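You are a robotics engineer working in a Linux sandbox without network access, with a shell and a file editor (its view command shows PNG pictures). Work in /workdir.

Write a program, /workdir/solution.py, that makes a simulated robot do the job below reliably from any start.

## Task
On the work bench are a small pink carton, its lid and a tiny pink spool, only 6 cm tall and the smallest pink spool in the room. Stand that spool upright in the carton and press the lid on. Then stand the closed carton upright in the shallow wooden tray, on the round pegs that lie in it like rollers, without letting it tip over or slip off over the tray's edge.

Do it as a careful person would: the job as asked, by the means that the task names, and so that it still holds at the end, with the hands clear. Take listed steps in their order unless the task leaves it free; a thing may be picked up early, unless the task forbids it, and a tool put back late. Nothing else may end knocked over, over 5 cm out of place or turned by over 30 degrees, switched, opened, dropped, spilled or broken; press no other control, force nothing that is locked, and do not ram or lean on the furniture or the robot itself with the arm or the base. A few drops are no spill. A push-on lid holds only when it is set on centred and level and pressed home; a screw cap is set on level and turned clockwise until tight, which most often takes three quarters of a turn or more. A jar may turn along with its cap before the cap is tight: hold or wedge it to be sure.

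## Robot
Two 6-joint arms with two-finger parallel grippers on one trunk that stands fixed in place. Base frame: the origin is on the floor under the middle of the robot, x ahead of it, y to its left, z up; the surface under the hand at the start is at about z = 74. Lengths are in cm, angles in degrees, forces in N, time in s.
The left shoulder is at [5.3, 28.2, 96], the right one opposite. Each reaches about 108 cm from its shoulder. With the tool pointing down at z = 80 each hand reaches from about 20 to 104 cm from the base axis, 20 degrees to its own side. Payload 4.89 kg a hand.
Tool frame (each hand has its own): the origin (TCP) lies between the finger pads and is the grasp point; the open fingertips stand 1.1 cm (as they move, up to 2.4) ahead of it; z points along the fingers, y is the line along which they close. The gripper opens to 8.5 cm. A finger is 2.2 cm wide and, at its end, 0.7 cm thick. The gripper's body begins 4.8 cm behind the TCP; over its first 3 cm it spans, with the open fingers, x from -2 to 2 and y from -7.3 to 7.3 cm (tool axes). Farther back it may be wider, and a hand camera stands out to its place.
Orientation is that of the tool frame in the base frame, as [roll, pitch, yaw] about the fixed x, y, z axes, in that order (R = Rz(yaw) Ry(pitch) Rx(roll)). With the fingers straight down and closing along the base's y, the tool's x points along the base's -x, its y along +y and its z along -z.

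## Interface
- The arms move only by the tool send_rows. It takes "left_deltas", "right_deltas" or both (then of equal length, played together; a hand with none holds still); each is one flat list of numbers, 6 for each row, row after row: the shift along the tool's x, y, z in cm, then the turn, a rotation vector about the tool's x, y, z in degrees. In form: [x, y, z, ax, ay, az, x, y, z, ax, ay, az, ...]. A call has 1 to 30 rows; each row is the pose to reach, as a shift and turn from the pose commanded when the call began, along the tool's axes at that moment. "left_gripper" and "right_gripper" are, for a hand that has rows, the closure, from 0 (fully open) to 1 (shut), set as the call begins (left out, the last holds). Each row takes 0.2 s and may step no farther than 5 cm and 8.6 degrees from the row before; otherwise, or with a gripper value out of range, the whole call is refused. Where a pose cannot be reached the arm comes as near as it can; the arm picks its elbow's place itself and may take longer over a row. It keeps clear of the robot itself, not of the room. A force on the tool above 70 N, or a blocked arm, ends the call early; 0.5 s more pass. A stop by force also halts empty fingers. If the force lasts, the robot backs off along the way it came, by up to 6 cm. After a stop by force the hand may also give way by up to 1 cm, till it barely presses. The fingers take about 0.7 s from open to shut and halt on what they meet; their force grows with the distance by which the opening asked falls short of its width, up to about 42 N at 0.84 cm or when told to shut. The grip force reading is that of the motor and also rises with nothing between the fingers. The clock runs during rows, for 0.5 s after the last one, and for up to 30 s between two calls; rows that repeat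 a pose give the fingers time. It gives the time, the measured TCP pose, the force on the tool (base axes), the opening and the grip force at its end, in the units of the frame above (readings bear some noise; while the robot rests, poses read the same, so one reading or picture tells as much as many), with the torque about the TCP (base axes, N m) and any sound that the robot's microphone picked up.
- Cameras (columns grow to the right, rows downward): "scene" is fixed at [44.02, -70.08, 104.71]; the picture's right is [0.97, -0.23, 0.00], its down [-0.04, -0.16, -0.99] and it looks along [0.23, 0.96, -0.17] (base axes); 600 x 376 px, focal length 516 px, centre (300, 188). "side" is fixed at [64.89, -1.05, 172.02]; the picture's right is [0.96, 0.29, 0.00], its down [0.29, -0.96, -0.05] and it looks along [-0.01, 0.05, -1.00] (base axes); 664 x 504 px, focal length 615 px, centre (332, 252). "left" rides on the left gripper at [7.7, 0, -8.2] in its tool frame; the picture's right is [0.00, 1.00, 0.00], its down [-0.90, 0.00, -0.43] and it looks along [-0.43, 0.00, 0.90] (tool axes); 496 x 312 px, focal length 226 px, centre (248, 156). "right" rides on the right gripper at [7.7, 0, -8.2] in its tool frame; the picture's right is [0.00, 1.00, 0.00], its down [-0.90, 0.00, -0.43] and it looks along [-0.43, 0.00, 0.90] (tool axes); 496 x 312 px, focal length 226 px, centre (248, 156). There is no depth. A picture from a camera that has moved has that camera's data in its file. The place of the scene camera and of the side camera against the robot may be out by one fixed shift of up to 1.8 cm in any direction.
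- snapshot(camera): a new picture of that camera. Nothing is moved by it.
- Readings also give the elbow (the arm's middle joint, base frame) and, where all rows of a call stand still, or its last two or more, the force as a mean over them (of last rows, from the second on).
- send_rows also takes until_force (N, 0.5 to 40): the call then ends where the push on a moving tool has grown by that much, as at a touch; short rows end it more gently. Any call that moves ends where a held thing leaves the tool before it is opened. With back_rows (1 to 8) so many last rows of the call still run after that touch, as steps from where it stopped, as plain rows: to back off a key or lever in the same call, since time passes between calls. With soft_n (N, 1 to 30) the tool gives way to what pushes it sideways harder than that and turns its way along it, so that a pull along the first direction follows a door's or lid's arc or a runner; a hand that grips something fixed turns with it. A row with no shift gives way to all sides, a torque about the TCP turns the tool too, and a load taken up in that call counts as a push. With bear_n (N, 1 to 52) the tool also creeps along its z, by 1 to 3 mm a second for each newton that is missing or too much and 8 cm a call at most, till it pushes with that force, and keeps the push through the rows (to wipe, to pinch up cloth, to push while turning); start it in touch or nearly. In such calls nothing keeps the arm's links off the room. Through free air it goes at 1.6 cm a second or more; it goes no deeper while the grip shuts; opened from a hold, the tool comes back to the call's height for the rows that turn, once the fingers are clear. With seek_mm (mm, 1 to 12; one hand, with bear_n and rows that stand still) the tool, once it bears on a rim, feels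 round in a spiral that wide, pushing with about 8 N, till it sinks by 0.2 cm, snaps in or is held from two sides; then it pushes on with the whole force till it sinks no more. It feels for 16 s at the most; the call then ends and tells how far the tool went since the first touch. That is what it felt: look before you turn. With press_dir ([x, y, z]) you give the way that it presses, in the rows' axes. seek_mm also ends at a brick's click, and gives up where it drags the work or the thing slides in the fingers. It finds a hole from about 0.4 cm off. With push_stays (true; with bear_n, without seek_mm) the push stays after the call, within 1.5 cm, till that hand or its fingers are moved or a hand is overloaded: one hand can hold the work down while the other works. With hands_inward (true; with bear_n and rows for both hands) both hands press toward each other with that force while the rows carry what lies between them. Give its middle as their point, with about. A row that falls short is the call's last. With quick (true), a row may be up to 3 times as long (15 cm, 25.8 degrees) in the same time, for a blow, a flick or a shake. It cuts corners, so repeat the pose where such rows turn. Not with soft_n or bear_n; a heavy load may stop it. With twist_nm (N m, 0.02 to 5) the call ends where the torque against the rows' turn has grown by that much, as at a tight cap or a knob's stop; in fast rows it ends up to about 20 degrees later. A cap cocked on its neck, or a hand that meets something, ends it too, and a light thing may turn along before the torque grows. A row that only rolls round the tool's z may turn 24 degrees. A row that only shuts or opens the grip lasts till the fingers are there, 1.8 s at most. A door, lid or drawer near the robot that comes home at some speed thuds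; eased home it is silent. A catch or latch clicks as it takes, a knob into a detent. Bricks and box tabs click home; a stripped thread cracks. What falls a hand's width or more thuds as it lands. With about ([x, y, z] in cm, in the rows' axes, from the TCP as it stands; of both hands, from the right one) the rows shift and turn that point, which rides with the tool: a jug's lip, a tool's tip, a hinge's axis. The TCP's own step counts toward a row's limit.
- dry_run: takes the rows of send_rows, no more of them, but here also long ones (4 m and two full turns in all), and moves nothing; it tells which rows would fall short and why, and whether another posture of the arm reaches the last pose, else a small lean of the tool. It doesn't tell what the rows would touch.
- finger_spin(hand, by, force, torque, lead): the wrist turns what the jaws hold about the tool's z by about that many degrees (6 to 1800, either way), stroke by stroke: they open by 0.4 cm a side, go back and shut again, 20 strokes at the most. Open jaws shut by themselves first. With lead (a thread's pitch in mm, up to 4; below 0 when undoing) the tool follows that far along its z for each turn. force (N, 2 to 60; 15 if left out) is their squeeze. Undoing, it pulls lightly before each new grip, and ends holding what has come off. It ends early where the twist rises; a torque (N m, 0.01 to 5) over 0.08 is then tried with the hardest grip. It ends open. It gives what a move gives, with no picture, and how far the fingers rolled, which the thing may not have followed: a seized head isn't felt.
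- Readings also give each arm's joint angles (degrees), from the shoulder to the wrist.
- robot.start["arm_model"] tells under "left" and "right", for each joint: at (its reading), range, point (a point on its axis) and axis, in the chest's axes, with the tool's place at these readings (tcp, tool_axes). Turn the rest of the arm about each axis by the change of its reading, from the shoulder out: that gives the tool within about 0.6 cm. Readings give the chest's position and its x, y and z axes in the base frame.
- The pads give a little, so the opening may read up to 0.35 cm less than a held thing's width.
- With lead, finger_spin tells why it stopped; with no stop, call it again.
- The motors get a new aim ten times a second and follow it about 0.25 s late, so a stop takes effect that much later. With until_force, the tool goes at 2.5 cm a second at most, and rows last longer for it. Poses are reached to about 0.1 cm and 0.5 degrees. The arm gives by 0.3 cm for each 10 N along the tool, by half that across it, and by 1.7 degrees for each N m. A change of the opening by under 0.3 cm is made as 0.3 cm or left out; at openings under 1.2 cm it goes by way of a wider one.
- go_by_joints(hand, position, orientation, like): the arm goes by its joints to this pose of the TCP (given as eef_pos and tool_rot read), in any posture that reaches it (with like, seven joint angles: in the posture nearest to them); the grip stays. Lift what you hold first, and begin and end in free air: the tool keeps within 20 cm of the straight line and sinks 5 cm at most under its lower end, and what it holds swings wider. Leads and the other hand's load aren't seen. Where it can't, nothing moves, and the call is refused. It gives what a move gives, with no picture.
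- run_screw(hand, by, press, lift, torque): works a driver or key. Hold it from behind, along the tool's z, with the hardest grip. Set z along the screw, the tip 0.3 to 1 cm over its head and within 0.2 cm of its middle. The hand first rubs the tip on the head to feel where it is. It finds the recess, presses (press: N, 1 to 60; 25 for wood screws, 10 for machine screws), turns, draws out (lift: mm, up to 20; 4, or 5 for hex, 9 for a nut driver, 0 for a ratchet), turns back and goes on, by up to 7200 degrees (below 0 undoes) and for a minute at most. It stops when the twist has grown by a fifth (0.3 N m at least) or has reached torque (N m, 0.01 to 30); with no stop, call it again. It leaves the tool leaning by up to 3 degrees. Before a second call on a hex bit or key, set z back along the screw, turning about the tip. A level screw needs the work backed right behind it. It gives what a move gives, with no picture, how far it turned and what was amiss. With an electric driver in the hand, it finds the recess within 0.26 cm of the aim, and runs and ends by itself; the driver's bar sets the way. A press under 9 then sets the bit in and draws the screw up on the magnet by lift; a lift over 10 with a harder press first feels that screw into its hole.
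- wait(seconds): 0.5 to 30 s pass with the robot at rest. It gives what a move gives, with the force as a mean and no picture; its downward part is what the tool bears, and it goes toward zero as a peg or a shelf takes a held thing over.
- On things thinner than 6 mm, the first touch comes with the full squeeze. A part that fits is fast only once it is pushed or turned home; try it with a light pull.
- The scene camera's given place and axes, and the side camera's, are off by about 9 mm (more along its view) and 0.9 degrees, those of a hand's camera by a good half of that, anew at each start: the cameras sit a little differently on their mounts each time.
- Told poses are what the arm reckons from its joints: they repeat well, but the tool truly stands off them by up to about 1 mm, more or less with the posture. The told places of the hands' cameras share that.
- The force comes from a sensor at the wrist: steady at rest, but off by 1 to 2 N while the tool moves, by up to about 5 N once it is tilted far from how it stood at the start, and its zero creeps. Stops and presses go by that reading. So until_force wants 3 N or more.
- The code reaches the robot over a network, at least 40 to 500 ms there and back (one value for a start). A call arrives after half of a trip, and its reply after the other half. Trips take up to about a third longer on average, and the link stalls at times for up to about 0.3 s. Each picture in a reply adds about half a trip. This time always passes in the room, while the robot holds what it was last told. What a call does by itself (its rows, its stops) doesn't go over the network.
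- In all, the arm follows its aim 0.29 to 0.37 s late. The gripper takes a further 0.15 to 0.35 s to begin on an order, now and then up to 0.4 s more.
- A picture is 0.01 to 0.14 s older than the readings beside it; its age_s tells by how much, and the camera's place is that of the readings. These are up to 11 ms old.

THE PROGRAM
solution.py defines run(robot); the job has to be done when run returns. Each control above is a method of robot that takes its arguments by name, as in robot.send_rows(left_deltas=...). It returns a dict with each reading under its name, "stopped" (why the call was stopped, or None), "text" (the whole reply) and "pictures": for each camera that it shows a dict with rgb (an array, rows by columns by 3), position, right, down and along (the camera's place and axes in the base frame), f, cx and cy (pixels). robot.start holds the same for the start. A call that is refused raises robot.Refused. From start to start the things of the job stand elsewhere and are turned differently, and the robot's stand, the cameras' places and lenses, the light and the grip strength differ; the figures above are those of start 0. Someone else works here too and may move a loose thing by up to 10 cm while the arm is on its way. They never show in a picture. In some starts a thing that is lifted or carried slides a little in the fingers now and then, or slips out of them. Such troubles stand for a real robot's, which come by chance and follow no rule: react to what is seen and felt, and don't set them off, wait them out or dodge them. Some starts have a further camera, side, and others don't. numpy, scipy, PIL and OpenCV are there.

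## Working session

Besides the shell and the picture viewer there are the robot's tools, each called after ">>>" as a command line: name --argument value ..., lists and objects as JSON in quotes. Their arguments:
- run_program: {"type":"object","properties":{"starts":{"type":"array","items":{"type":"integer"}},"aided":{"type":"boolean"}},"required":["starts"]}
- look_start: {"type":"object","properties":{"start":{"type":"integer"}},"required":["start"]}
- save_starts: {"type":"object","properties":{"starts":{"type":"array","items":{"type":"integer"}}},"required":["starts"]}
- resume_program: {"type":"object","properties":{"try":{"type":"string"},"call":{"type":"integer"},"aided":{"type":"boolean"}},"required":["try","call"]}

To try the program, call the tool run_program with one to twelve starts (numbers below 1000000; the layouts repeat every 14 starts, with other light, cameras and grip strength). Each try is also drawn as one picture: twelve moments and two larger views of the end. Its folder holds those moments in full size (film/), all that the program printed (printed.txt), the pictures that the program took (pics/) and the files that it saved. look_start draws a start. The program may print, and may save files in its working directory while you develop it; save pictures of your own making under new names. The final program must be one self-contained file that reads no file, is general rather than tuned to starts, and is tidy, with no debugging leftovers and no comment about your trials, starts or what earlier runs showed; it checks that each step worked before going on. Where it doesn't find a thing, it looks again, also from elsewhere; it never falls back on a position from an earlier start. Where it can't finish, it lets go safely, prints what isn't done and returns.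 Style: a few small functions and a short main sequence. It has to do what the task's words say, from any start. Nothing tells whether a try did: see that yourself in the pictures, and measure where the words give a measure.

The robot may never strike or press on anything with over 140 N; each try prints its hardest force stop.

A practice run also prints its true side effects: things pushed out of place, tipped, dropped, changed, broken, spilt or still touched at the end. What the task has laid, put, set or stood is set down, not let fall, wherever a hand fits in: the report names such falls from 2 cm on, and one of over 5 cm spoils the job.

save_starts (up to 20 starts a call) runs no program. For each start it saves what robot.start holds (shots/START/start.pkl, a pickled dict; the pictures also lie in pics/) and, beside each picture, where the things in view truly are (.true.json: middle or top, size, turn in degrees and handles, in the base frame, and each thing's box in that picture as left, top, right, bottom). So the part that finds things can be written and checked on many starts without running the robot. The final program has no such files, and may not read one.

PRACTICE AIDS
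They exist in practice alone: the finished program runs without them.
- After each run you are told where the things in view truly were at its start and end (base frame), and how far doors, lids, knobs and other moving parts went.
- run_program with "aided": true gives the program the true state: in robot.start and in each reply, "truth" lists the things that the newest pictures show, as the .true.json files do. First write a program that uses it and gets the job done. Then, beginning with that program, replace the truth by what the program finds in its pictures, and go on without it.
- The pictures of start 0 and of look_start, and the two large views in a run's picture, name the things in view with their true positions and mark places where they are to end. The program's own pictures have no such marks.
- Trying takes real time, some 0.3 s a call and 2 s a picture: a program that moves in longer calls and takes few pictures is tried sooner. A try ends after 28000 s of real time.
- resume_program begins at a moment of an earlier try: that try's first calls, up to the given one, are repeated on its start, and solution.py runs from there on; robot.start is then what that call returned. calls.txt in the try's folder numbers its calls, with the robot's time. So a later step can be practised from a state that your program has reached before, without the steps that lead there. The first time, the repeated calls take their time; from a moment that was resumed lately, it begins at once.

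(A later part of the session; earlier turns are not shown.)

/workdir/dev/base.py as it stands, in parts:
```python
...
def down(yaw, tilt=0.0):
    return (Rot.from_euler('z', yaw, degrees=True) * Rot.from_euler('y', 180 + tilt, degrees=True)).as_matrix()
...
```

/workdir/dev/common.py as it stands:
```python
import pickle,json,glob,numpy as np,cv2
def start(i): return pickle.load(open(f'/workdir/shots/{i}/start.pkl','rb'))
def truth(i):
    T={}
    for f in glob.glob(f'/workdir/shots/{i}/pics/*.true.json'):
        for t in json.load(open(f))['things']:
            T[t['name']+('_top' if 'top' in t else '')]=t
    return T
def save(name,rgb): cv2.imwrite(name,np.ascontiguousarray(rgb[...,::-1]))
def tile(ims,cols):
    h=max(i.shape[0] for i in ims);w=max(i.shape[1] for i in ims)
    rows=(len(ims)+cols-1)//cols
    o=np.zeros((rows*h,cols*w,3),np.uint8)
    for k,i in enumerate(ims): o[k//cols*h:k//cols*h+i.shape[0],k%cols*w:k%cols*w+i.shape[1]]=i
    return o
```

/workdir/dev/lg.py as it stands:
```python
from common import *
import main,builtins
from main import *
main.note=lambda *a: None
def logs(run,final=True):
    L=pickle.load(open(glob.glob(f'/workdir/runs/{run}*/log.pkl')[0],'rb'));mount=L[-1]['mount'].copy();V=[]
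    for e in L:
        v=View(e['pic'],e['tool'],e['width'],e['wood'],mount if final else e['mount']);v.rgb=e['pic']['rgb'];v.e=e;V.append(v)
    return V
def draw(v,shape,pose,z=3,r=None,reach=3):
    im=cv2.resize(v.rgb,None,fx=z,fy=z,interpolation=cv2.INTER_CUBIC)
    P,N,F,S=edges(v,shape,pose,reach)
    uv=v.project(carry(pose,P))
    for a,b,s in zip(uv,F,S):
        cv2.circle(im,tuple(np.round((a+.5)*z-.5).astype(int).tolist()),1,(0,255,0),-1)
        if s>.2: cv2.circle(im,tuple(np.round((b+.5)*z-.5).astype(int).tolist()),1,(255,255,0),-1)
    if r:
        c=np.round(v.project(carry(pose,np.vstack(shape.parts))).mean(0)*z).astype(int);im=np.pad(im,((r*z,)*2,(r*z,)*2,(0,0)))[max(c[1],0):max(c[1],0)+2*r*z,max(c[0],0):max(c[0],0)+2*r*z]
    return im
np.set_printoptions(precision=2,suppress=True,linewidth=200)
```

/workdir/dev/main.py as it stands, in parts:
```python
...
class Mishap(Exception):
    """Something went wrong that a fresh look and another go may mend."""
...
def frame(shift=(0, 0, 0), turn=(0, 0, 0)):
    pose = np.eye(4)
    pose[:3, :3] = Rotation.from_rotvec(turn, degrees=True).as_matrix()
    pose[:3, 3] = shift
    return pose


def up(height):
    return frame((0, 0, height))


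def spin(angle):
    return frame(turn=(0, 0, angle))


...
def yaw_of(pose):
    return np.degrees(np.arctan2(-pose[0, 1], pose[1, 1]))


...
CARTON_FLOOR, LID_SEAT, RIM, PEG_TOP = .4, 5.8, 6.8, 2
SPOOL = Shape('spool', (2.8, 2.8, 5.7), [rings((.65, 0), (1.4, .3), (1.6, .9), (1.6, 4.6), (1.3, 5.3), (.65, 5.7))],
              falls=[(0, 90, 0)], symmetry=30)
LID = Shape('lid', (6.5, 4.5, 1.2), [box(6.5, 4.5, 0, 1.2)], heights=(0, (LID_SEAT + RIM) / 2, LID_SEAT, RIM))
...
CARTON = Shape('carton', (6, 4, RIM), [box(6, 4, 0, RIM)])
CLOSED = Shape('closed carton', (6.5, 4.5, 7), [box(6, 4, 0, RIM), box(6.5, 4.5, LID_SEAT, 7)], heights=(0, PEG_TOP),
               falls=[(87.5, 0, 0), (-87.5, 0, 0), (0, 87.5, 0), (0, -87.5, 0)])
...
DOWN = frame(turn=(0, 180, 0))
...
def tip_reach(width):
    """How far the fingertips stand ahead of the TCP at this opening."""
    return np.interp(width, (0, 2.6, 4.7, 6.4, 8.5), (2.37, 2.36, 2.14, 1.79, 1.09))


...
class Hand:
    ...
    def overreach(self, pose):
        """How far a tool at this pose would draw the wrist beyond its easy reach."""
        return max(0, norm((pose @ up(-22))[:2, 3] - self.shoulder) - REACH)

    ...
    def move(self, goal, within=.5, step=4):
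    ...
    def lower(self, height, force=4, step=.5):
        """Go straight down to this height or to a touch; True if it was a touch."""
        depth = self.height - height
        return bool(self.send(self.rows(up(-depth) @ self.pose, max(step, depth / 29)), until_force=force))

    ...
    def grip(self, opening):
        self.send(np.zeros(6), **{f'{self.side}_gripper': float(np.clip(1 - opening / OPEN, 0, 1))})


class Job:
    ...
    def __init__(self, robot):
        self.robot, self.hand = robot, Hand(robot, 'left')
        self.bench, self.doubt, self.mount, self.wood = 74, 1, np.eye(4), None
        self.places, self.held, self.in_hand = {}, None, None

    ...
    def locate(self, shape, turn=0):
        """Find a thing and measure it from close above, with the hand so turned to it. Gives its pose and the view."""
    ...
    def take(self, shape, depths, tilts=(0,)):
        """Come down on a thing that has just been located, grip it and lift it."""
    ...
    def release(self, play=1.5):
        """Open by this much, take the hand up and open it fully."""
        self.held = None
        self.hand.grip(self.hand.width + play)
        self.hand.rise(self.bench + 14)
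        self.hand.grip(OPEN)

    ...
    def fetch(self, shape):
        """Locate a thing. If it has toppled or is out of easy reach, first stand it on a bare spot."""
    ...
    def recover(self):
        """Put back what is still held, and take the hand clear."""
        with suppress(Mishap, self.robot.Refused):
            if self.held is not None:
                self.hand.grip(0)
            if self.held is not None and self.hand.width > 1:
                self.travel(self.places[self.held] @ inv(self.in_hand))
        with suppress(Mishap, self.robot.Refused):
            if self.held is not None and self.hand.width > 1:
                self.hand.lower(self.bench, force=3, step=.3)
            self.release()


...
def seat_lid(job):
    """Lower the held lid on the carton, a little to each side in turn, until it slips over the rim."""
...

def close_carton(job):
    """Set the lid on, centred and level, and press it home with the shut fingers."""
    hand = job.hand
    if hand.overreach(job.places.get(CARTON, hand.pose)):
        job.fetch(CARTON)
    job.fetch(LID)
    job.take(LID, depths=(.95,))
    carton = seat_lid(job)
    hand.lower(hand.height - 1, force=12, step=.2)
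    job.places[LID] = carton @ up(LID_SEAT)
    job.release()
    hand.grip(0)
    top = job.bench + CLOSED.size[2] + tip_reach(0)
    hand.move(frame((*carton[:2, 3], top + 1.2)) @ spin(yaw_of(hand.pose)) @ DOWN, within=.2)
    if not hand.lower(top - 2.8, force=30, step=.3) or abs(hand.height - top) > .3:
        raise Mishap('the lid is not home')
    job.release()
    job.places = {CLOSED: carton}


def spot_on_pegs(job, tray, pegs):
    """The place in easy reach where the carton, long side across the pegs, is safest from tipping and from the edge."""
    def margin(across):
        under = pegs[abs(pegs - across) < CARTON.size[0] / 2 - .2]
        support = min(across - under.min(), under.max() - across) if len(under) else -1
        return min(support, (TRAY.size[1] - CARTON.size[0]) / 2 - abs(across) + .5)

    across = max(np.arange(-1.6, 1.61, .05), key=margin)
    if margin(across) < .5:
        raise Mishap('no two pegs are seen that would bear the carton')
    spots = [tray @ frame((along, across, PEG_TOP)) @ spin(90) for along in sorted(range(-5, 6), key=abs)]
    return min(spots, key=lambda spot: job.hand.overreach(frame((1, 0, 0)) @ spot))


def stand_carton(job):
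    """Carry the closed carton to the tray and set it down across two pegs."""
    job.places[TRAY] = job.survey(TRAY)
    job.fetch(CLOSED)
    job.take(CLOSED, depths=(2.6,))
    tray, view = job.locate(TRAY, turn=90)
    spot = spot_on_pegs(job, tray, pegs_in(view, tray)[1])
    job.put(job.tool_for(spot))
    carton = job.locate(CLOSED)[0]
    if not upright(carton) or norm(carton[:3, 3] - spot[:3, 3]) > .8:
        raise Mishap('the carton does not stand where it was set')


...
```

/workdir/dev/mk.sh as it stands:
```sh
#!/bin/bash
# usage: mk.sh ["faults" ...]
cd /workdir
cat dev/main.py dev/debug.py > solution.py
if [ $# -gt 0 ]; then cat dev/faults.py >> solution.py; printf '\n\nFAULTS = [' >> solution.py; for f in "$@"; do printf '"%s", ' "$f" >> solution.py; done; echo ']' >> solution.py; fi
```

View /tmp/a.png

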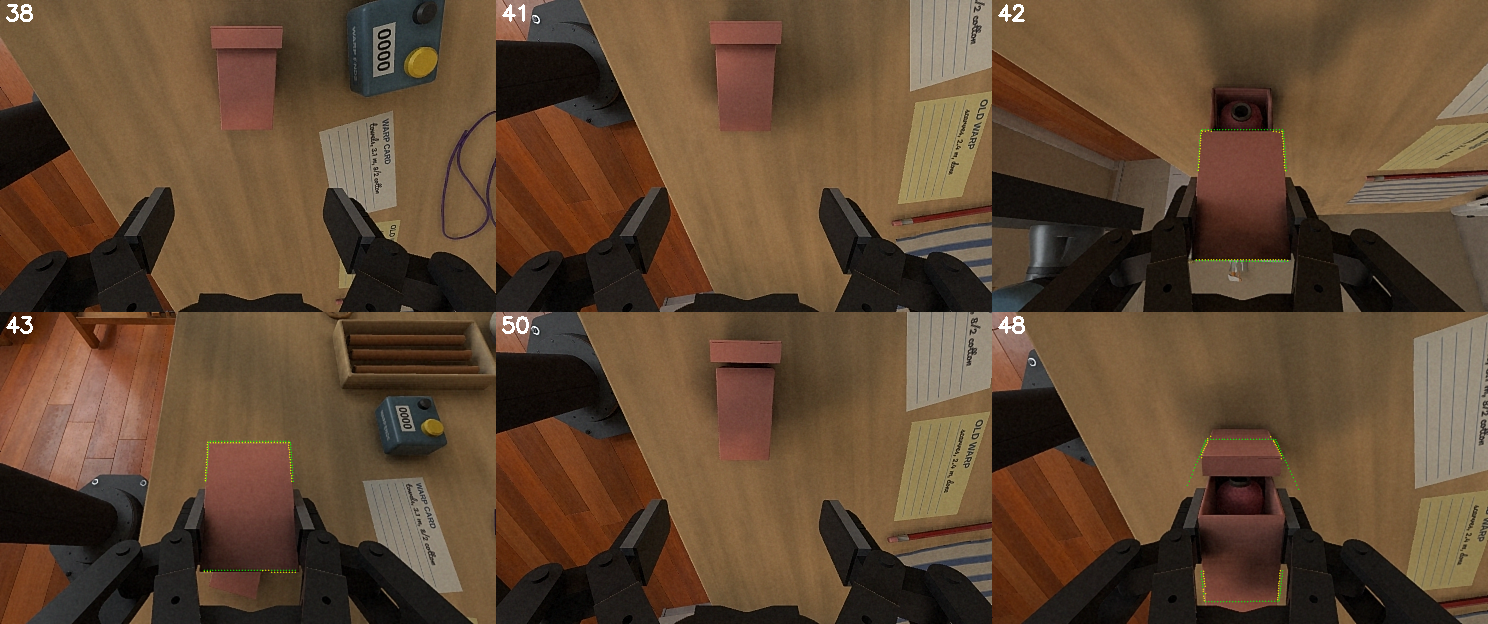

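```bash
cd /workdir; python3 - <<'E'
p='/workdir/dev/main.py'; s=open(p).read()
def rep(a,b):
    global s
    assert s.count(a)==1,a
    s=s.replace(a,b)
rep("self.places, self.held, self.in_hand = {}, None, None","self.places, self.held, self.in_hand, self.lid_home = {}, None, None, False")
rep('''        """Put back what is still held, and take the hand clear."""
''','''        """Put back what is still held, and take the hand clear. A mishap may also have loosened the lid."""
        self.lid_home = False
''')
a=s.index("def close_carton(job):"); b=s.index("def spot_on_pegs")
s=s[:a]+'''def press_lid(job, carton):
    """Press on the lid's middle with the shut fingers, and feel that it is all the way down."""
    hand, top = job.hand, job.bench + CLOSED.size[2] + tip_reach(0)
    hand.grip(0)
    hand.move(frame((*carton[:2, 3], top + 1.2)) @ spin(yaw_of(hand.pose)) @ DOWN, within=.2)
    if not hand.lower(top - 2.8, force=30, step=.3) or abs(hand.height - top) > .3:
        raise Mishap('the lid is not home')
    job.release()
    job.places[CLOSED], job.lid_home = carton, True


def close_carton(job):
    """Set the lid on, centred and level, and press it home."""
    hand = job.hand
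    if hand.overreach(job.places.get(CARTON, hand.pose)):
        job.fetch(CARTON)
    job.fetch(LID)
    job.take(LID, depths=(.95,))
    carton = seat_lid(job)
    hand.lower(hand.height - 1, force=12, step=.2)
    job.places[LID] = carton @ up(LID_SEAT)
    job.release()
    press_lid(job, carton)
    del job.places[LID], job.places[CARTON]


'''+s[b:]
rep('''    job.fetch(CLOSED)
    job.take(CLOSED''','''    carton = job.fetch(CLOSED)[0]
    if not job.lid_home and carton[2, 3] < job.bench + 1:
        press_lid(job, carton)
        job.locate(CLOSED)
    job.take(CLOSED''')
open(p,'w').write(s)
E
awk 'length>120' dev/main.py; dev/mk.sh
```

```text
(no output)
```

>>> run_program --starts '[41,42,43,44,45,46,47,48,49,50,51,52]'

```text
start 41: the program ran to its end; ended at 162 s after 118 calls; force stops 0; side effects: none; picture: runs/021_start41/film.png
truly, at the start (base frame, cm): yarn spool middle [74.4, 29.8, 76.8], turned -70.0 degrees; label box top [56.4, -8.1, 74.4], turned -111.0 degrees; label box middle [56.4, -8.1, 77.4], turned -111.0 degrees; peg tray top [86.5, 12.5, 74.5], turned -90.0 degrees; box lid middle [65.0, -18.0, 74.6], turned -90.0 degrees; warp card middle [81.0, -13.0, 74.0], turned -86.0 degrees; old warp slip middle [81.5, -27.5, 74.0], its own corners [[78.3, -20.9, 74.0], [77.2, -33.5, 74.0], [84.7, -34.2, 74.0], [85.8, -21.5, 74.0]], 100% lying open; start ring middle [77.8, 23.7, 74.3], turned -90.0 degrees; count key middle [84.2, -1.5, 77.5], slid to -0.0 (shut 0.0, open 0.4); end counter middle [83.0, 0.0, 75.7], turned -90.0 degrees; pencil middle [85.0, -36.5, 74.4], turned -2.0 degrees; zero key middle [84.2, 1.9, 77.5], slid to -0.0 (shut 0.0, open 0.4)
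truly, at the end (base frame, cm): yarn spool middle [86.3, 13.6, 79.3], turned -67.0 degrees; label box top [86.3, 13.6, 76.4], turned -180.0 degrees; label box middle [86.3, 13.6, 79.4], turned -180.0 degrees; peg tray top [86.5, 12.5, 74.5], turned -90.0 degrees; box lid middle [86.3, 13.6, 82.4], turned -179.0 degrees; zero key middle [84.2, 1.9, 77.5], slid to -0.0 (shut 0.0, open 0.4); count key middle [84.2, -1.5, 77.5], slid to -0.0 (shut 0.0, open 0.4); spare peg middle [86.5, 9.3, 75.3], turned -90.0 degrees; spare peg middle [86.5, 12.3, 75.3], turned -90.0 degrees; peg tray middle [86.5, 12.5, 75.4], turned -90.0 degrees; spare peg middle [86.5, 15.3, 75.3], turned -90.0 degrees; end counter middle [83.0, 0.0, 75.7], turned -90.0 degrees; warp cone middle [105.0, 17.0, 82.0], turned -90.0 degrees; start ring middle [77.8, 23.7, 74.3], turned -90.0 degrees; warp card middle [81.0, -13.0, 74.0], turned -86.0 degrees; yarn cone middle [117.0, 2.5, 81.0], turned -90.0 degrees
truly, parts that move: count key slides from 0 (shut) to 4 (open) mm: -0 at the start, -0 to -0 on the way, -0 at the end; zero key slides from 0 (shut) to 4 (open) mm: -0 at the start, -0 to -0 on the way, -0 at the end; shuttle drawer slides from 0 (shut) to 300 (open) mm: 0 at the start, 0 to 0 on the way, 0 at the end
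Done.

start 42: the program ran to its end; ended at 163 s after 117 calls; force stops 0; side effects: none; picture: runs/021_start42/film.png
truly, at the start (base frame, cm): yarn spool middle [60.9, -5.3, 76.8], turned -58.0 degrees; label box top [69.3, 18.1, 74.4], turned 82.0 degrees; label box middle [69.3, 18.1, 77.4], turned 82.0 degrees; peg tray top [91.5, 17.5, 74.5], turned -90.0 degrees; box lid middle [70.0, -13.0, 74.6], turned -90.0 degrees; start ring middle [82.8, 28.7, 74.3], turned -90.0 degrees; spare peg middle [91.5, 20.3, 75.3], turned -90.0 degrees; old warp slip middle [86.5, -22.5, 74.0], its own corners [[83.3, -15.9, 74.0], [82.2, -28.5, 74.0], [89.7, -29.2, 74.0], [90.8, -16.5, 74.0]], 100% lying open; spare peg middle [91.5, 17.3, 75.3], turned -90.0 degrees; peg tray middle [91.5, 17.5, 75.4], turned -90.0 degrees; shuttle drawer middle [73.6, 30.7, 62.6], slid to 0.0 (shut 0.0, open 30.0)
truly, at the end (base frame, cm): yarn spool middle [90.3, 18.6, 79.3], turned -56.0 degrees; label box top [90.3, 18.7, 76.4], turned -179.0 degrees; label box middle [90.3, 18.7, 79.4], turned -179.0 degrees; peg tray top [91.5, 17.5, 74.5], turned -90.0 degrees; box lid middle [90.3, 18.7, 82.4], turned 1.0 degrees; spare peg middle [91.5, 20.3, 75.3], turned -90.0 degrees; spare peg middle [91.5, 17.3, 75.3], turned -90.0 degrees; peg tray middle [91.5, 17.5, 75.4], turned -90.0 degrees; spare peg middle [91.5, 14.3, 75.3], turned -90.0 degrees; start ring middle [82.8, 28.7, 74.3], turned -90.0 degrees; warp cone middle [110.0, 22.0, 82.0], turned -90.0 degrees; zero key middle [89.2, 6.9, 77.5], slid to -0.0 (shut 0.0, open 0.4); count key middle [89.2, 3.5, 77.5], slid to -0.0 (shut 0.0, open 0.4); end counter middle [88.0, 5.0, 75.7],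 turned -90.0 degrees; warp yarn middle [96.9, 46.5, 74.2]; yarn cone middle [122.5, 19.0, 81.0], turned -90.0 degrees
truly, parts that move: shuttle drawer slides from 0 (shut) to 300 (open) mm: 0 at the start, 0 to 0 on the way, 0 at the end; count key slides from 0 (shut) to 4 (open) mm: -0 at the start, -0 to -0 on the way, -0 at the end; zero key slides from 0 (shut) to 4 (open) mm: -0 at the start, -0 to -0 on the way, -0 at the end; tool drawer slides from 0 (shut) to 300 (open) mm: 0 at the start, 0 to 0 on the way, 0 at the end
Done.

start 43: the program ran to its end; ended at 175 s after 114 calls; force stops 0; side effects: none; picture: runs/021_start43/film.png
truly, at the start (base frame, cm): yarn spool middle [62.6, 4.2, 76.8], turned -17.0 degrees; label box top [48.8, -16.3, 74.4], turned 165.0 degrees; label box middle [48.8, -16.3, 77.4], turned 165.0 degrees; peg tray top [81.5, 17.5, 74.5], turned -90.0 degrees; box lid middle [60.0, -13.0, 74.6], turned -90.0 degrees; old warp slip middle [76.5, -22.5, 74.0], its own corners [[73.3, -15.9, 74.0], [72.2, -28.5, 74.0], [79.7, -29.2, 74.0], [80.8, -16.5, 74.0]], 100% lying open; warp card middle [76.0, -8.0, 74.0], turned -86.0 degrees; pencil middle [80.0, -31.5, 74.4], turned -2.0 degrees; start ring middle [72.8, 28.7, 74.3], turned -90.0 degrees; tool drawer middle [63.6, -36.8, 62.6], slid to 0.0 (shut 0.0, open 30.0); zero key middle [79.2, 6.9, 77.5], slid to -0.0 (shut 0.0, open 0.4); spare peg middle [81.5, 20.3, 75.3], turned -90.0 degrees; spare peg middle [81.5, 17.3, 75.3], turned -90.0 degrees; count key middle [79.2, 3.5, 77.5], slid to -0.0 (shut 0.0, open 0.4); end counter middle [78.0, 5.0, 75.7], turned -90.0 degrees; peg tray middle [81.5, 17.5, 75.4], turned -90.0 degrees
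truly, at the end (base frame, cm): yarn spool middle [81.2, 18.8, 79.3], turned -11.0 degrees; label box top [81.3, 18.7, 76.4], turned 180.0 degrees; label box middle [81.3, 18.7, 79.4], turned 180.0 degrees; peg tray top [81.5, 17.5, 74.5], turned -90.0 degrees; box lid middle [81.3, 18.7, 82.4], turned 180.0 degrees; zero key middle [79.2, 6.9, 77.5], slid to -0.0 (shut 0.0, open 0.4); count key middle [79.2, 3.5, 77.5], slid to -0.0 (shut 0.0, open 0.4); spare peg middle [81.5, 14.3, 75.3], turned -90.0 degrees; spare peg middle [81.5, 17.3, 75.3], turned -90.0 degrees; peg tray middle [81.5, 17.5, 75.4], turned -90.0 degrees; spare peg middle [81.5, 20.3, 75.3], turned -90.0 degrees; end counter middle [78.0, 5.0, 75.7], turned -90.0 degrees; warp cone middle [100.0, 22.0, 82.0], turned -90.0 degrees; start ring middle [72.8, 28.7, 74.3], turned -90.0 degrees; warp card middle [76.0, -8.0, 74.0], turned -86.0 degrees; yarn cone middle [112.0, 7.5, 81.0], turned -90.0 degrees
truly, parts that move: tool drawer slides from 0 (shut) to 300 (open) mm: 0 at the start, 0 to 0 on the way, 0 at the end; zero key slides from 0 (shut) to 4 (open) mm: -0 at the start, -0 to -0 on the way, -0 at the end; count key slides from 0 (shut) to 4 (open) mm: -0 at the start, -0 to -0 on the way, -0 at the end; shuttle drawer slides from 0 (shut) to 300 (open) mm: 0 at the start, 0 to 0 on the way, 0 at the end
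Done.

start 44: the program ran to its end; ended at 170 s after 116 calls; force stops 0; side effects: none; picture: runs/021_start44/film.png
truly, at the start (base frame, cm): yarn spool middle [58.6, 19.0, 76.8], turned 103.0 degrees; label box top [53.4, -12.5, 74.4], turned 169.0 degrees; label box middle [53.4, -12.5, 77.4], turned 169.0 degrees; peg tray top [86.5, 17.5, 74.5], turned -90.0 degrees; box lid middle [65.0, -13.0, 74.6], turned -90.0 degrees; start ring middle [77.8, 28.7, 74.3], turned -90.0 degrees; pencil middle [85.0, -31.5, 74.4], turned -2.0 degrees; old warp slip middle [81.5, -22.5, 74.0], its own corners [[78.3, -15.9, 74.0], [77.2, -28.5, 74.0], [84.7, -29.2, 74.0], [85.8, -16.5, 74.0]], 100% lying open; zero key middle [84.2, 6.9, 77.5], slid to -0.0 (shut 0.0, open 0.4); spare peg middle [86.5, 20.3, 75.3], turned -90.0 degrees; spare peg middle [86.5, 17.3, 75.3], turned -90.0 degrees; peg tray middle [86.5, 17.5, 75.4], turned -90.0 degrees; spare peg middle [86.5, 14.3, 75.3], turned -90.0 degrees; count key middle [84.2, 3.5, 77.5], slid to -0.0 (shut 0.0, open 0.4); end counter middle [83.0, 5.0, 75.7], turned -90.0 degrees; woven sample middle [87.7, -45.2, 74.1], its own corners [[77.1, -34.4, 74.2], [77.6, -56.1, 74.1], [97.6, -55.7, 74.1], [97.1, -34.0, 74.1]], 100% lying open
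truly, at the end (base frame, cm): yarn spool middle [86.4, 18.8, 79.3], turned 101.0 degrees; label box top [86.5, 18.6, 76.4], turned -180.0 degrees; label box middle [86.5, 18.6, 79.4], turned -180.0 degrees; peg tray top [86.5, 17.5, 74.5], turned -90.0 degrees; box lid middle [86.5, 18.6, 82.4], turned -180.0 degrees; zero key middle [84.2, 6.9, 77.5], slid to -0.0 (shut 0.0, open 0.4); count key middle [84.2, 3.5, 77.5], slid to -0.0 (shut 0.0, open 0.4); spare peg middle [86.5, 14.3, 75.3], turned -90.0 degrees; spare peg middle [86.5, 17.3, 75.3], turned -90.0 degrees; peg tray middle [86.5, 17.5, 75.4], turned -90.0 degrees; spare peg middle [86.5, 20.3, 75.3], turned -90.0 degrees; end counter middle [83.0, 5.0, 75.7], turned -90.0 degrees; warp cone middle [105.0, 22.0, 82.0], turned -90.0 degrees; start ring middle [77.8, 28.7, 74.3], turned -90.0 degrees; warp card middle [81.0, -8.0, 74.0], turned -86.0 degrees; yarn cone middle [117.0, 7.5, 81.0], turned -90.0 degrees
truly, parts that move: zero key slides from 0 (shut) to 4 (open) mm: -0 at the start, -0 to -0 on the way, -0 at the end; count key slides from 0 (shut) to 4 (open) mm: -0 at the start, -0 to -0 on the way, -0 at the end; tool drawer slides from 0 (shut) to 300 (open) mm: 0 at the start, 0 to 0 on the way, 0 at the end; shuttle drawer slides from 0 (shut) to 300 (open) mm: 0 at the start, 0 to 0 on the way, 0 at the end
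Done.

start 45: the program ran to its end; ended at 190 s after 117 calls; force stops 0; side effects: none; picture: runs/021_start45/film.png
truly, at the start (base frame, cm): yarn spool middle [59.5, 18.3, 76.8], turned -9.0 degrees; label box top [65.4, -2.3, 74.4], turned 44.0 degrees; label box middle [65.4, -2.3, 77.4], turned 44.0 degrees; peg tray top [86.5, 17.5, 74.5], turned -90.0 degrees; box lid middle [65.0, -13.0, 74.6], turned -90.0 degrees; warp card middle [81.0, -8.0, 74.0], turned -86.0 degrees; old warp slip middle [81.5, -22.5, 74.0], its own corners [[78.3, -15.9, 74.0], [77.2, -28.5, 74.0], [84.7, -29.2, 74.0], [85.8, -16.5, 74.0]], 100% lying open; start ring middle [77.8, 28.7, 74.3], turned -90.0 degrees; count key middle [84.2, 3.5, 77.5], slid to -0.0 (shut 0.0, open 0.4); end counter middle [83.0, 5.0, 75.7], turned -90.0 degrees; zero key middle [84.2, 6.9, 77.5], slid to -0.0 (shut 0.0, open 0.4); pencil middle [85.0, -31.5, 74.4], turned -2.0 degrees
truly, at the end (base frame, cm): yarn spool middle [86.4, 16.2, 79.3], turned -10.0 degrees; label box top [86.3, 16.1, 76.4], turned 0.0 degrees; label box middle [86.3, 16.1, 79.4], turned 0.0 degrees; peg tray top [86.5, 17.5, 74.5], turned -90.0 degrees; box lid middle [86.3, 16.1, 82.4], turned 0.0 degrees; zero key middle [84.2, 6.9, 77.5], slid to -0.0 (shut 0.0, open 0.4); count key middle [84.2, 3.5, 77.5], slid to -0.0 (shut 0.0, open 0.4); spare peg middle [86.5, 14.3, 75.3], turned -90.0 degrees; end counter middle [83.0, 5.0, 75.7], turned -90.0 degrees; spare peg middle [86.5, 17.3, 75.3], turned -90.0 degrees; peg tray middle [86.5, 17.5, 75.4], turned -90.0 degrees; spare peg middle [86.5, 20.3, 75.3], turned -90.0 degrees; warp cone middle [105.0, 22.0, 82.0], turned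 -90.0 degrees; warp card middle [81.0, -8.0, 74.0], turned -86.0 degrees; start ring middle [77.8, 28.7, 74.3], turned -90.0 degrees; leftover yarn middle [104.1, -13.4, 75.7]
truly, parts that move: count key slides from 0 (shut) to 4 (open) mm: -0 at the start, -0 to -0 on the way, -0 at the end; zero key slides from 0 (shut) to 4 (open) mm: -0 at the start, -0 to -0 on the way, -0 at the end; tool drawer slides from 0 (shut) to 300 (open) mm: 0 at the start, 0 to 0 on the way, 0 at the end; shuttle drawer slides from 0 (shut) to 300 (open) mm: 0 at the start, 0 to 0 on the way, 0 at the end
Done.

start 46: the program ran to its end; ended at 202 s after 117 calls; force stops 0; side effects: none; picture: runs/021_start46/film.png
truly, at the start (base frame, cm): yarn spool middle [68.8, 4.8, 76.8], turned -19.0 degrees; label box top [57.3, -25.1, 74.4], turned 88.0 degrees; label box middle [57.3, -25.1, 77.4], turned 88.0 degrees; peg tray top [91.5, 12.5, 74.5], turned -90.0 degrees; box lid middle [70.0, -18.0, 74.6], turned -90.0 degrees; start ring middle [82.8, 23.7, 74.3], turned -90.0 degrees
truly, at the end (base frame, cm): yarn spool middle [89.3, 13.5, 79.3], turned -14.0 degrees; label box top [89.3, 13.5, 76.4], turned 180.0 degrees; label box middle [89.3, 13.5, 79.4], turned 180.0 degrees; peg tray top [91.5, 12.5, 74.5], turned -90.0 degrees; box lid middle [89.3, 13.5, 82.4], turned 0.0 degrees; spare peg middle [91.5, 15.3, 75.3], turned -90.0 degrees; spare peg middle [91.5, 12.3, 75.3], turned -90.0 degrees; peg tray middle [91.5, 12.5, 75.4], turned -90.0 degrees; spare peg middle [91.5, 9.3, 75.3], turned -90.0 degrees; start ring middle [82.8, 23.7, 74.3], turned -90.0 degrees; zero key middle [89.2, 1.9, 77.5], slid to -0.0 (shut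 0.0, open 0.4); warp cone middle [110.0, 17.0, 82.0], turned -90.0 degrees; count key middle [89.2, -1.5, 77.5], slid to -0.0 (shut 0.0, open 0.4); end counter middle [88.0, 0.0, 75.7], turned -90.0 degrees; warp yarn middle [96.9, 41.5, 74.2]; shuttle drawer middle [73.6, 25.7, 62.6], slid to 0.0 (shut 0.0, open 30.0)
truly, parts that move: zero key slides from 0 (shut) to 4 (open) mm: -0 at the start, -0 to -0 on the way, -0 at the end; count key slides from 0 (shut) to 4 (open) mm: -0 at the start, -0 to -0 on the way, -0 at the end; tool drawer slides from 0 (shut) to 300 (open) mm: 0 at the start, 0 to 0 on the way, 0 at the end; shuttle drawer slides from 0 (shut) to 300 (open) mm: 0 at the start, 0 to 0 on the way, 0 at the end
Done.

start 47: the program ran to its end; ended at 167 s after 118 calls; force stops 0; side effects: none; picture: runs/021_start47/film.png
truly, at the start (base frame, cm): yarn spool middle [62.9, 36.6, 76.8], turned 18.0 degrees; label box top [74.9, 3.6, 74.4], turned -74.0 degrees; label box middle [74.9, 3.6, 77.4], turned -74.0 degrees; peg tray top [86.5, 17.5, 74.5], turned -90.0 degrees; box lid middle [65.0, -13.0, 74.6], turned -90.0 degrees; old warp slip middle [81.5, -22.5, 74.0], its own corners [[78.3, -15.9, 74.0], [77.2, -28.5, 74.0], [84.7, -29.2, 74.0], [85.8, -16.5, 74.0]], 100% lying open; warp card middle [81.0, -8.0, 74.0], turned -86.0 degrees; pencil middle [85.0, -31.5, 74.4], turned -2.0 degrees; count key middle [84.2, 3.5, 77.5], slid to -0.0 (shut 0.0, open 0.4); start ring middle [77.8, 28.7, 74.3], turned -90.0 degrees; end counter middle [83.0, 5.0, 75.7], turned -90.0 degrees; zero key middle [84.2, 6.9, 77.5], slid to -0.0 (shut 0.0, open 0.4); woven sample middle [87.7, -45.2, 74.1], its own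 corners [[77.1, -34.4, 74.2], [77.6, -56.1, 74.1], [97.6, -55.7, 74.1], [97.1, -34.0, 74.1]], 100% lying open
truly, at the end (base frame, cm): yarn spool middle [86.4, 18.7, 79.3], turned -163.0 degrees; label box top [86.3, 18.6, 76.4], turned 180.0 degrees; label box middle [86.3, 18.6, 79.4], turned 180.0 degrees; peg tray top [86.5, 17.5, 74.5], turned -90.0 degrees; box lid middle [86.3, 18.6, 82.4], turned 180.0 degrees; zero key middle [84.2, 6.9, 77.5], slid to -0.0 (shut 0.0, open 0.4); count key middle [84.2, 3.5, 77.5], slid to -0.0 (shut 0.0, open 0.4); spare peg middle [86.5, 14.3, 75.3], turned -90.0 degrees; spare peg middle [86.5, 17.3, 75.3], turned -90.0 degrees; peg tray middle [86.5, 17.5, 75.4], turned -90.0 degrees; spare peg middle [86.5, 20.3, 75.3], turned -90.0 degrees; end counter middle [83.0, 5.0, 75.7], turned -90.0 degrees; warp cone middle [105.0, 22.0, 82.0], turned -90.0 degrees; start ring middle [77.8, 28.7, 74.3], turned -90.0 degrees; warp card middle [81.0, -8.0, 74.0], turned -86.0 degrees; yarn cone middle [117.0, 7.5, 81.0], turned -90.0 degrees
truly, parts that move: count key slides from 0 (shut) to 4 (open) mm: -0 at the start, -0 to -0 on the way, -0 at the end; zero key slides from 0 (shut) to 4 (open) mm: -0 at the start, -0 to -0 on the way, -0 at the end
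Done.

start 48: the program ran to its end; ended at 211 s after 117 calls; force stops 0; side effects: none; picture: runs/021_start48/film.png
truly, at the start (base frame, cm): yarn spool middle [62.6, 32.6, 76.8], turned 73.0 degrees; label box top [75.3, 6.3, 74.4], turned -4.0 degrees; label box middle [75.3, 6.3, 77.4], turned -4.0 degrees; peg tray top [86.5, 17.5, 74.5], turned -90.0 degrees; box lid middle [65.0, -13.0, 74.6], turned -90.0 degrees; start ring middle [77.8, 28.7, 74.3], turned -90.0 degrees; old warp slip middle [81.5, -22.5, 74.0], its own corners [[78.3, -15.9, 74.0], [77.2, -28.5, 74.0], [84.7, -29.2, 74.0], [85.8, -16.5, 74.0]], 100% lying open; warp card middle [81.0, -8.0, 74.0], turned -86.0 degrees; pencil middle [85.0, -31.5, 74.4], turned -2.0 degrees; spare peg middle [86.5, 20.3, 75.3], turned -90.0 degrees; spare peg middle [86.5, 17.3, 75.3], turned -90.0 degrees; peg tray middle [86.5, 17.5, 75.4], turned -90.0 degrees; warp yarn middle [91.9, 46.5, 74.2]; spare peg middle [86.5, 14.3, 75.3], turned -90.0 degrees; count key middle [84.2, 3.5, 77.5], slid to -0.0 (shut 0.0, open 0.4); zero key middle [84.2, 6.9, 77.5], slid to -0.0 (shut 0.0, open 0.4)
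truly, at the end (base frame, cm): yarn spool middle [86.5, 18.5, 79.3], turned 68.0 degrees; label box top [86.5, 18.5, 76.4], turned 0.0 degrees; label box middle [86.5, 18.5, 79.4], turned 0.0 degrees; peg tray top [86.5, 17.5, 74.5], turned -90.0 degrees; box lid middle [86.5, 18.5, 82.4], turned 180.0 degrees; zero key middle [84.2, 6.9, 77.5], slid to -0.0 (shut 0.0, open 0.4); count key middle [84.2, 3.5, 77.5], slid to -0.0 (shut 0.0, open 0.4); spare peg middle [86.5, 14.3, 75.3], turned -90.0 degrees; spare peg middle [86.5, 17.3, 75.3], turned -90.0 degrees; peg tray middle [86.5, 17.5, 75.4], turned -90.0 degrees; spare peg middle [86.5, 20.3, 75.3], turned -90.0 degrees; end counter middle [83.0, 5.0, 75.7], turned -90.0 degrees; warp cone middle [105.0, 22.0, 82.0], turned -90.0 degrees; start ring middle [77.8, 28.7, 74.3], turned -90.0 degrees; warp card middle [81.0, -8.0, 74.0], turned -86.0 degrees; leftover yarn middle [104.1, -13.4, 75.7]
truly, parts that move: count key slides from 0 (shut) to 4 (open) mm: -0 at the start, -0 to -0 on the way, -0 at the end; zero key slides from 0 (shut) to 4 (open) mm: -0 at the start, -0 to -0 on the way, -0 at the end
Done.

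start 49: the program ran to its end; ended at 185 s after 122 calls; force stops 0; side effects: none; picture: runs/021_start49/film.png
truly, at the start (base frame, cm): yarn spool middle [57.1, 5.5, 76.8], turned 172.0 degrees; label box top [48.9, -9.8, 74.4], turned -26.0 degrees; label box middle [48.9, -9.8, 77.4], turned -26.0 degrees; peg tray top [81.5, 17.5, 74.5], turned -90.0 degrees; start ring middle [72.8, 28.7, 74.3], turned -90.0 degrees; spare peg middle [81.5, 20.3, 75.3], turned -90.0 degrees; spare peg middle [81.5, 17.3, 75.3], turned -90.0 degrees; peg tray middle [81.5, 17.5, 75.4], turned -90.0 degrees; spare peg middle [81.5, 14.3, 75.3], turned -90.0 degrees; zero key middle [79.2, 6.9, 77.5], slid to -0.0 (shut 0.0, open 0.4); warp yarn middle [86.9, 46.5, 74.2]; warp cone middle [100.0, 22.0, 82.0], turned -90.0 degrees; end counter middle [78.0, 5.0, 75.7], turned -90.0 degrees; box lid middle [60.0, -13.0, 74.6], turned -90.0 degrees; count key middle [79.2, 3.5, 77.5], slid to -0.0 (shut 0.0, open 0.4); shuttle drawer middle [63.6, 30.7, 62.6], slid to 0.0 (shut 0.0, open 30.0)
truly, at the end (base frame, cm): yarn spool middle [81.1, 16.2, 79.3], turned -11.0 degrees; label box top [81.2, 16.2, 76.4], turned 179.0 degrees; label box middle [81.2, 16.2, 79.4], turned 179.0 degrees; peg tray top [81.5, 17.5, 74.5], turned -90.0 degrees; box lid middle [81.2, 16.2, 82.4], turned 180.0 degrees; zero key middle [79.2, 6.9, 77.5], slid to -0.0 (shut 0.0, open 0.4); count key middle [79.2, 3.5, 77.5], slid to -0.0 (shut 0.0, open 0.4); spare peg middle [81.5, 14.3, 75.3], turned -90.0 degrees; end counter middle [78.0, 5.0, 75.7], turned -90.0 degrees; spare peg middle [81.5, 17.3, 75.3], turned -90.0 degrees; peg tray middle [81.5, 17.5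, 75.4], turned -90.0 degrees; spare peg middle [81.5, 20.3, 75.3], turned -90.0 degrees; warp cone middle [100.0, 22.0, 82.0], turned -90.0 degrees; start ring middle [72.8, 28.7, 74.3], turned -90.0 degrees; warp card middle [76.0, -8.0, 74.0], turned -86.0 degrees; yarn cone middle [112.0, 7.5, 81.0], turned -90.0 degrees
truly, parts that move: zero key slides from 0 (shut) to 4 (open) mm: -0 at the start, -0 to -0 on the way, -0 at the end; count key slides from 0 (shut) to 4 (open) mm: -0 at the start, -0 to -0 on the way, -0 at the end; shuttle drawer slides from 0 (shut) to 300 (open) mm: 0 at the start, 0 to 0 on the way, 0 at the end; tool drawer slides from 0 (shut) to 300 (open) mm: 0 at the start, 0 to 0 on the way, 0 at the end
Done.

start 50: the program ran to its end; ended at 168 s after 117 calls; force stops 0; side effects: none; picture: runs/021_start50/film.png
truly, at the start (base frame, cm): yarn spool middle [64.8, 20.0, 76.8], turned -39.0 degrees; label box top [53.0, -24.2, 74.4], turned -59.0 degrees; label box middle [53.0, -24.2, 77.4], turned -59.0 degrees; peg tray top [86.5, 12.5, 74.5], turned -90.0 degrees; box lid middle [65.0, -18.0, 74.6], turned -90.0 degrees; start ring middle [77.8, 23.7, 74.3], turned -90.0 degrees; old warp slip middle [81.5, -27.5, 74.0], its own corners [[78.3, -20.9, 74.0], [77.2, -33.5, 74.0], [84.7, -34.2, 74.0], [85.8, -21.5, 74.0]], 100% lying open; pencil middle [85.0, -36.5, 74.4], turned -2.0 degrees; spare peg middle [86.5, 15.3, 75.3], turned -90.0 degrees; spare peg middle [86.5, 12.3, 75.3], turned -90.0 degrees; zero key middle [84.2, 1.9, 77.5], slid to -0.0 (shut 0.0, open 0.4); woven sample middle [87.7, -50.2, 74.1], its own corners [[77.1, -39.4, 74.2], [77.6, -61.1, 74.1], [97.6, -60.7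, 74.1], [97.1, -39.0, 74.1]], 100% lying open; peg tray middle [86.5, 12.5, 75.4], turned -90.0 degrees; warp card middle [81.0, -13.0, 74.0], turned -86.0 degrees; spare peg middle [86.5, 9.3, 75.3], turned -90.0 degrees; end counter middle [83.0, 0.0, 75.7], turned -90.0 degrees
truly, at the end (base frame, cm): yarn spool middle [86.4, 11.3, 79.3], turned 144.0 degrees; label box top [86.4, 11.3, 76.4], turned 180.0 degrees; label box middle [86.4, 11.3, 79.4], turned 180.0 degrees; peg tray top [86.5, 12.5, 74.5], turned -90.0 degrees; box lid middle [86.4, 11.3, 82.4], turned 180.0 degrees; zero key middle [84.2, 1.9, 77.5], slid to -0.0 (shut 0.0, open 0.4); count key middle [84.2, -1.5, 77.5], slid to -0.0 (shut 0.0, open 0.4); spare peg middle [86.5, 9.3, 75.3], turned -90.0 degrees; end counter middle [83.0, 0.0, 75.7], turned -90.0 degrees; spare peg middle [86.5, 12.3, 75.3], turned -90.0 degrees; peg tray middle [86.5, 12.5, 75.4], turned -90.0 degrees; spare peg middle [86.5, 15.3, 75.3], turned -90.0 degrees; warp cone middle [105.0, 17.0, 82.0], turned -90.0 degrees; start ring middle [77.8, 23.7, 74.3], turned -90.0 degrees; warp card middle [81.0, -13.0, 74.0], turned -86.0 degrees; leftover yarn middle [104.1, -18.4, 75.7]
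truly, parts that move: zero key slides from 0 (shut) to 4 (open) mm: -0 at the start, -0 to -0 on the way, -0 at the end; count key slides from 0 (shut) to 4 (open) mm: -0 at the start, -0 to -0 on the way, -0 at the end; shuttle drawer slides from 0 (shut) to 300 (open) mm: 0 at the start, 0 to 0 on the way, 0 at the end; tool drawer slides from 0 (shut) to 300 (open) mm: 0 at the start, 0 to 0 on the way, 0 at the end
Done.

start 51: the program ran to its end; ended at 184 s after 124 calls; force stops 0; side effects: none; picture: runs/021_start51/film.png
truly, at the start (base frame, cm): yarn spool middle [52.7, 0.3, 76.8], turned -173.0 degrees; label box top [54.6, -7.0, 74.4], turned -76.0 degrees; label box middle [54.6, -7.0, 77.4], turned -76.0 degrees; peg tray top [86.5, 17.5, 74.5], turned -90.0 degrees; start ring middle [77.8, 28.7, 74.3], turned -90.0 degrees; box lid middle [65.0, -13.0, 74.6], turned -90.0 degrees; spare peg middle [86.5, 20.3, 75.3], turned -90.0 degrees; spare peg middle [86.5, 17.3, 75.3], turned -90.0 degrees; peg tray middle [86.5, 17.5, 75.4], turned -90.0 degrees; spare peg middle [86.5, 14.3, 75.3], turned -90.0 degrees; zero key middle [84.2, 6.9, 77.5], slid to -0.0 (shut 0.0, open 0.4); end counter middle [83.0, 5.0, 75.7], turned -90.0 degrees; count key middle [84.2, 3.5, 77.5], slid to -0.0 (shut 0.0, open 0.4); old warp slip middle [81.5, -22.5, 74.0], its own corners [[78.3, -15.9, 74.0], [77.2, -28.5, 74.0], [84.7, -29.2, 74.0], [85.8, -16.5, 74.0]], 100% lying open; warp yarn middle [91.9, 46.5, 74.2]; warp card middle [81.0, -8.0, 74.0], turned -86.0 degrees
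truly, at the end (base frame, cm): yarn spool middle [52.8, 0.2, 76.8], turned -173.0 degrees; label box top [62.4, -3.5, 74.4], turned -74.0 degrees; label box middle [62.4, -3.5, 77.4], turned -74.0 degrees; peg tray top [86.5, 17.5, 74.5], turned -90.0 degrees; box lid middle [64.9, -13.1, 74.6], turned -90.0 degrees; count key middle [84.2, 3.5, 77.5], slid to -0.0 (shut 0.0, open 0.4); end counter middle [83.0, 5.0, 75.7], turned -90.0 degrees; warp card middle [81.0, -8.0, 74.0], turned -86.0 degrees; zero key middle [84.2, 6.9, 77.5], slid to -0.0 (shut 0.0, open 0.4); spare peg middle [86.5, 14.3, 75.3], turned -90.0 degrees; old warp slip middle [81.5, -22.5, 74.0], its own corners [[78.3, -15.9, 74.0], [77.2, -28.5, 74.0], [84.7, -29.2, 74.0], [85.8, -16.5, 74.0]], 100% lying open; spare peg middle [86.5, 17.3, 75.3], turned -90.0 degrees; peg tray middle [86.5, 17.5, 75.4], turned -90.0 degrees
truly, parts that move: zero key slides from 0 (shut) to 4 (open) mm: -0 at the start, -0 to -0 on the way, -0 at the end; count key slides from 0 (shut) to 4 (open) mm: -0 at the start, -0 to -0 on the way, -0 at the end; tool drawer slides from 0 (shut) to 300 (open) mm: 0 at the start, 0 to 0 on the way, 0 at the end; shuttle drawer slides from 0 (shut) to 300 (open) mm: 0 at the start, 0 to 0 on the way, 0 at the end
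stand_spool: the spool is not held as it should be
stand_spool: the spool is not held as it should be
stand_spool: the spool is not held as it should be
stand_spool: the spool is not held as it should be
Not done: stand the spool in the carton, press the lid on, stand the carton on the pegs

start 52: the program ran to its end; ended at 164 s after 119 calls; force stops 0; side effects: none; picture: runs/021_start52/film.png
truly, at the start (base frame, cm): yarn spool middle [65.3, 10.3, 76.8], turned 2.0 degrees; label box top [74.9, 6.0, 74.4], turned 38.0 degrees; label box middle [74.9, 6.0, 77.4], turned 38.0 degrees; peg tray top [86.5, 17.5, 74.5], turned -90.0 degrees; start ring middle [77.8, 28.7, 74.3], turned -90.0 degrees; box lid middle [65.0, -13.0, 74.6], turned -90.0 degrees; spare peg middle [86.5, 20.3, 75.3], turned -90.0 degrees; spare peg middle [86.5, 17.3, 75.3], turned -90.0 degrees; peg tray middle [86.5, 17.5, 75.4], turned -90.0 degrees; spare peg middle [86.5, 14.3, 75.3], turned -90.0 degrees; shuttle drawer middle [68.6, 30.7, 62.6], slid to 0.0 (shut 0.0, open 30.0); zero key middle [84.2, 6.9, 77.5], slid to -0.0 (shut 0.0, open 0.4); end counter middle [83.0, 5.0, 75.7], turned -90.0 degrees; count key middle [84.2, 3.5, 77.5], slid to -0.0 (shut 0.0, open 0.4); old warp slip middle [81.5, -22.5, 74.0], its own corners [[78.3, -15.8, 74.0], [77.2, -28.5, 74.0], [84.7, -29.2, 74.0], [85.8, -16.5, 74.0]], 100% lying open
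truly, at the end (base frame, cm): yarn spool middle [86.4, 18.8, 79.3], turned -1.0 degrees; label box top [86.4, 18.7, 76.4], turned 0.0 degrees; label box middle [86.4, 18.7, 79.4], turned 0.0 degrees; peg tray top [86.5, 17.5, 74.5], turned -90.0 degrees; box lid middle [86.4, 18.7, 82.4], turned 180.0 degrees; zero key middle [84.2, 6.9, 77.5], slid to -0.0 (shut 0.0, open 0.4); count key middle [84.2, 3.5, 77.5], slid to -0.0 (shut 0.0, open 0.4); spare peg middle [86.5, 14.3, 75.3], turned -90.0 degrees; spare peg middle [86.5, 17.3, 75.3], turned -90.0 degrees; peg tray middle [86.5, 17.5, 75.4], turned -90.0 degrees; spare peg middle [86.5, 20.3, 75.3], turned -90.0 degrees; end counter middle [83.0, 5.0, 75.7], turned -90.0 degrees; warp cone middle [105.0, 22.0, 82.0], turned -90.0 degrees; start ring middle [77.8, 28.7, 74.3], turned -90.0 degrees; warp card middle [81.0, -8.0, 74.0], turned -86.0 degrees; yarn cone middle [117.0, 7.5, 81.0], turned -90.0 degrees
truly, parts that move: shuttle drawer slides from 0 (shut) to 300 (open) mm: 0 at the start, 0 to 0 on the way, 0 at the end; zero key slides from 0 (shut) to 4 (open) mm: -0 at the start, -0 to -0 on the way, -0 at the end; count key slides from 0 (shut) to 4 (open) mm: -0 at the start, -0 to -0 on the way, -0 at the end; tool drawer slides from 0 (shut) to 300 (open) mm: 0 at the start, 0 to 0 on the way, 0 at the end
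Done.
```

```bash
cd /workdir; grep -E "^##|^thing|^took|^lower|^held|fit spool|look" runs/021_start51/notes.txt | sed -n 16,62p | cut -c1-110; cat > /tmp/t.py <<'E'
import sys; sys.path.insert(0,'/workdir/dev')
from lg import *
V=logs('021_start51')
idx=[i for i,v in enumerate(V) if v.e['held']=='spool']
print(idx,len(V))
ims=[]
for i in idx[:3]:
    v=V[i]; ims.append(draw(v,SPOOL,v.tool@v.e['in_hand'],z=2)[100:,250:750])
save('/tmp/a.png',tile(ims,3))
E
python3 /tmp/t.py
```

```text
-- look 13 t 51.6 [60.01, 1.9, 107.93, 0.0, -1.0]
-- look 14 t 53.7 [60.1, -19.91, 108.05, 0.0, -1.0]
-- look 15 t 56.4 [67.75, -2.11, 87.43, 15.2, -1.0]
thing carton [62.38, -3.55, 74.04, 16.4, 1.0]
-- look 16 t 59.2 [59.94, 23.99, 108.06, 0.1, -1.0]
-- look 17 t 61.3 [59.93, 1.92, 107.95, 0.1, -1.0]
-- look 18 t 63.5 [59.93, -19.99, 108.0, -0.3, -1.0]
-- look 19 t 66.1 [57.99, 0.57, 87.55, -0.3, -1.0]
   fit spool 1 0.9 [52.67, 0.21, 74.04, -1.29, 1.0]
thing spool [52.67, 0.21, 74.04, -1.29, 1.0]
lower 4 to 81.28 False 81.3 w 4.84 None
-- look 20 t 75.7 [52.68, 0.17, 85.26, -0.7, -1.0]
   fit spool 1 0.8 [52.64, 0.19, 78.01, -1.26, 1.0]
held spool [0.02, -0.03, 0.04] [0.01, 0.07, -0.03]
took spool 2.76 [52.68, 0.17, 85.26, -0.7, -1.0]
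-- look 21 t 80.1 [63.89, -8.92, 89.67, -73.8, -1.0]
   fit spool 1 0.41 [63.88, -8.86, 82.47, -74.34, 1.0]
   fit spool 1 0.44 [63.12, -6.58, 84.09, -74.08, 0.97]
held spool None
## stand_spool: the spool is not held as it should be
lower 3 to 74.04 True 81.24 w 2.76 stopped in row 18 (left hand): the force on the tool changed by as much as 
-- look 22 t 94.7 [67.61, -2.0, 87.56, 16.3, -1.0]
thing carton [62.42, -3.54, 74.04, 16.6, 1.0]
-- look 23 t 96.2 [58.18, 0.07, 87.56, -1.0, -1.0]
   fit spool 1 0.88 [52.76, 0.27, 74.02, 2.64, 1.0]
thing spool [52.76, 0.27, 74.04, 2.64, 1.0]
lower 4 to 81.28 False 81.27 w 4.84 None
-- look 24 t 105.4 [52.78, 0.27, 85.23, 2.3, -1.0]
   fit spool 1 0.95 [52.79, 0.27, 77.95, 2.68, 1.0]
held spool [-0.02, -0.0, 0.04] [-0.06, -0.17, -0.04]
took spool 2.8 [52.78, 0.27, 85.23, 2.3, -1.0]
-- look 25 t 109.7 [64.03, -8.79, 89.85, -73.1, -1.0]
   fit spool 1 0.39 [64.06, -8.73, 82.61, -72.71, 1.0]
   fit spool 1 0.32 [63.12, -6.81, 84.61, -71.87, 0.86]
held spool None
## stand_spool: the spool is not held as it should be
lower 3 to 74.04 True 81.28 w 2.8 stopped in row 18 (left hand): the force on the tool changed by as much as w
-- look 26 t 124.3 [67.73, -1.94, 87.58, 16.7, -1.0]
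thing carton [62.39, -3.55, 74.04, 16.44, 1.0]
-- look 27 t 125.8 [58.27, 0.5, 87.55, 2.5, -1.0]
   fit spool 1 0.92 [52.76, 0.28, 74.07, 3.86, 1.0]
thing spool [52.76, 0.28, 74.04, 3.86, 1.0]
lower 4 to 81.28 False 81.26 w 4.8 None
-- look 28 t 135.1 [52.77, 0.3, 85.24, 4.2, -1.0]
   fit spool 1 0.95 [52.79, 0.27, 77.99, 3.95, 1.0]
held spool [-0.0, 0.04, 0.03] [0.03, 0.06, -0.09]
took spool 2.8 [52.77, 0.3, 85.24, 4.2, -1.0]
[20, 21, 24, 25, 28, 29, 32, 33] 34
```

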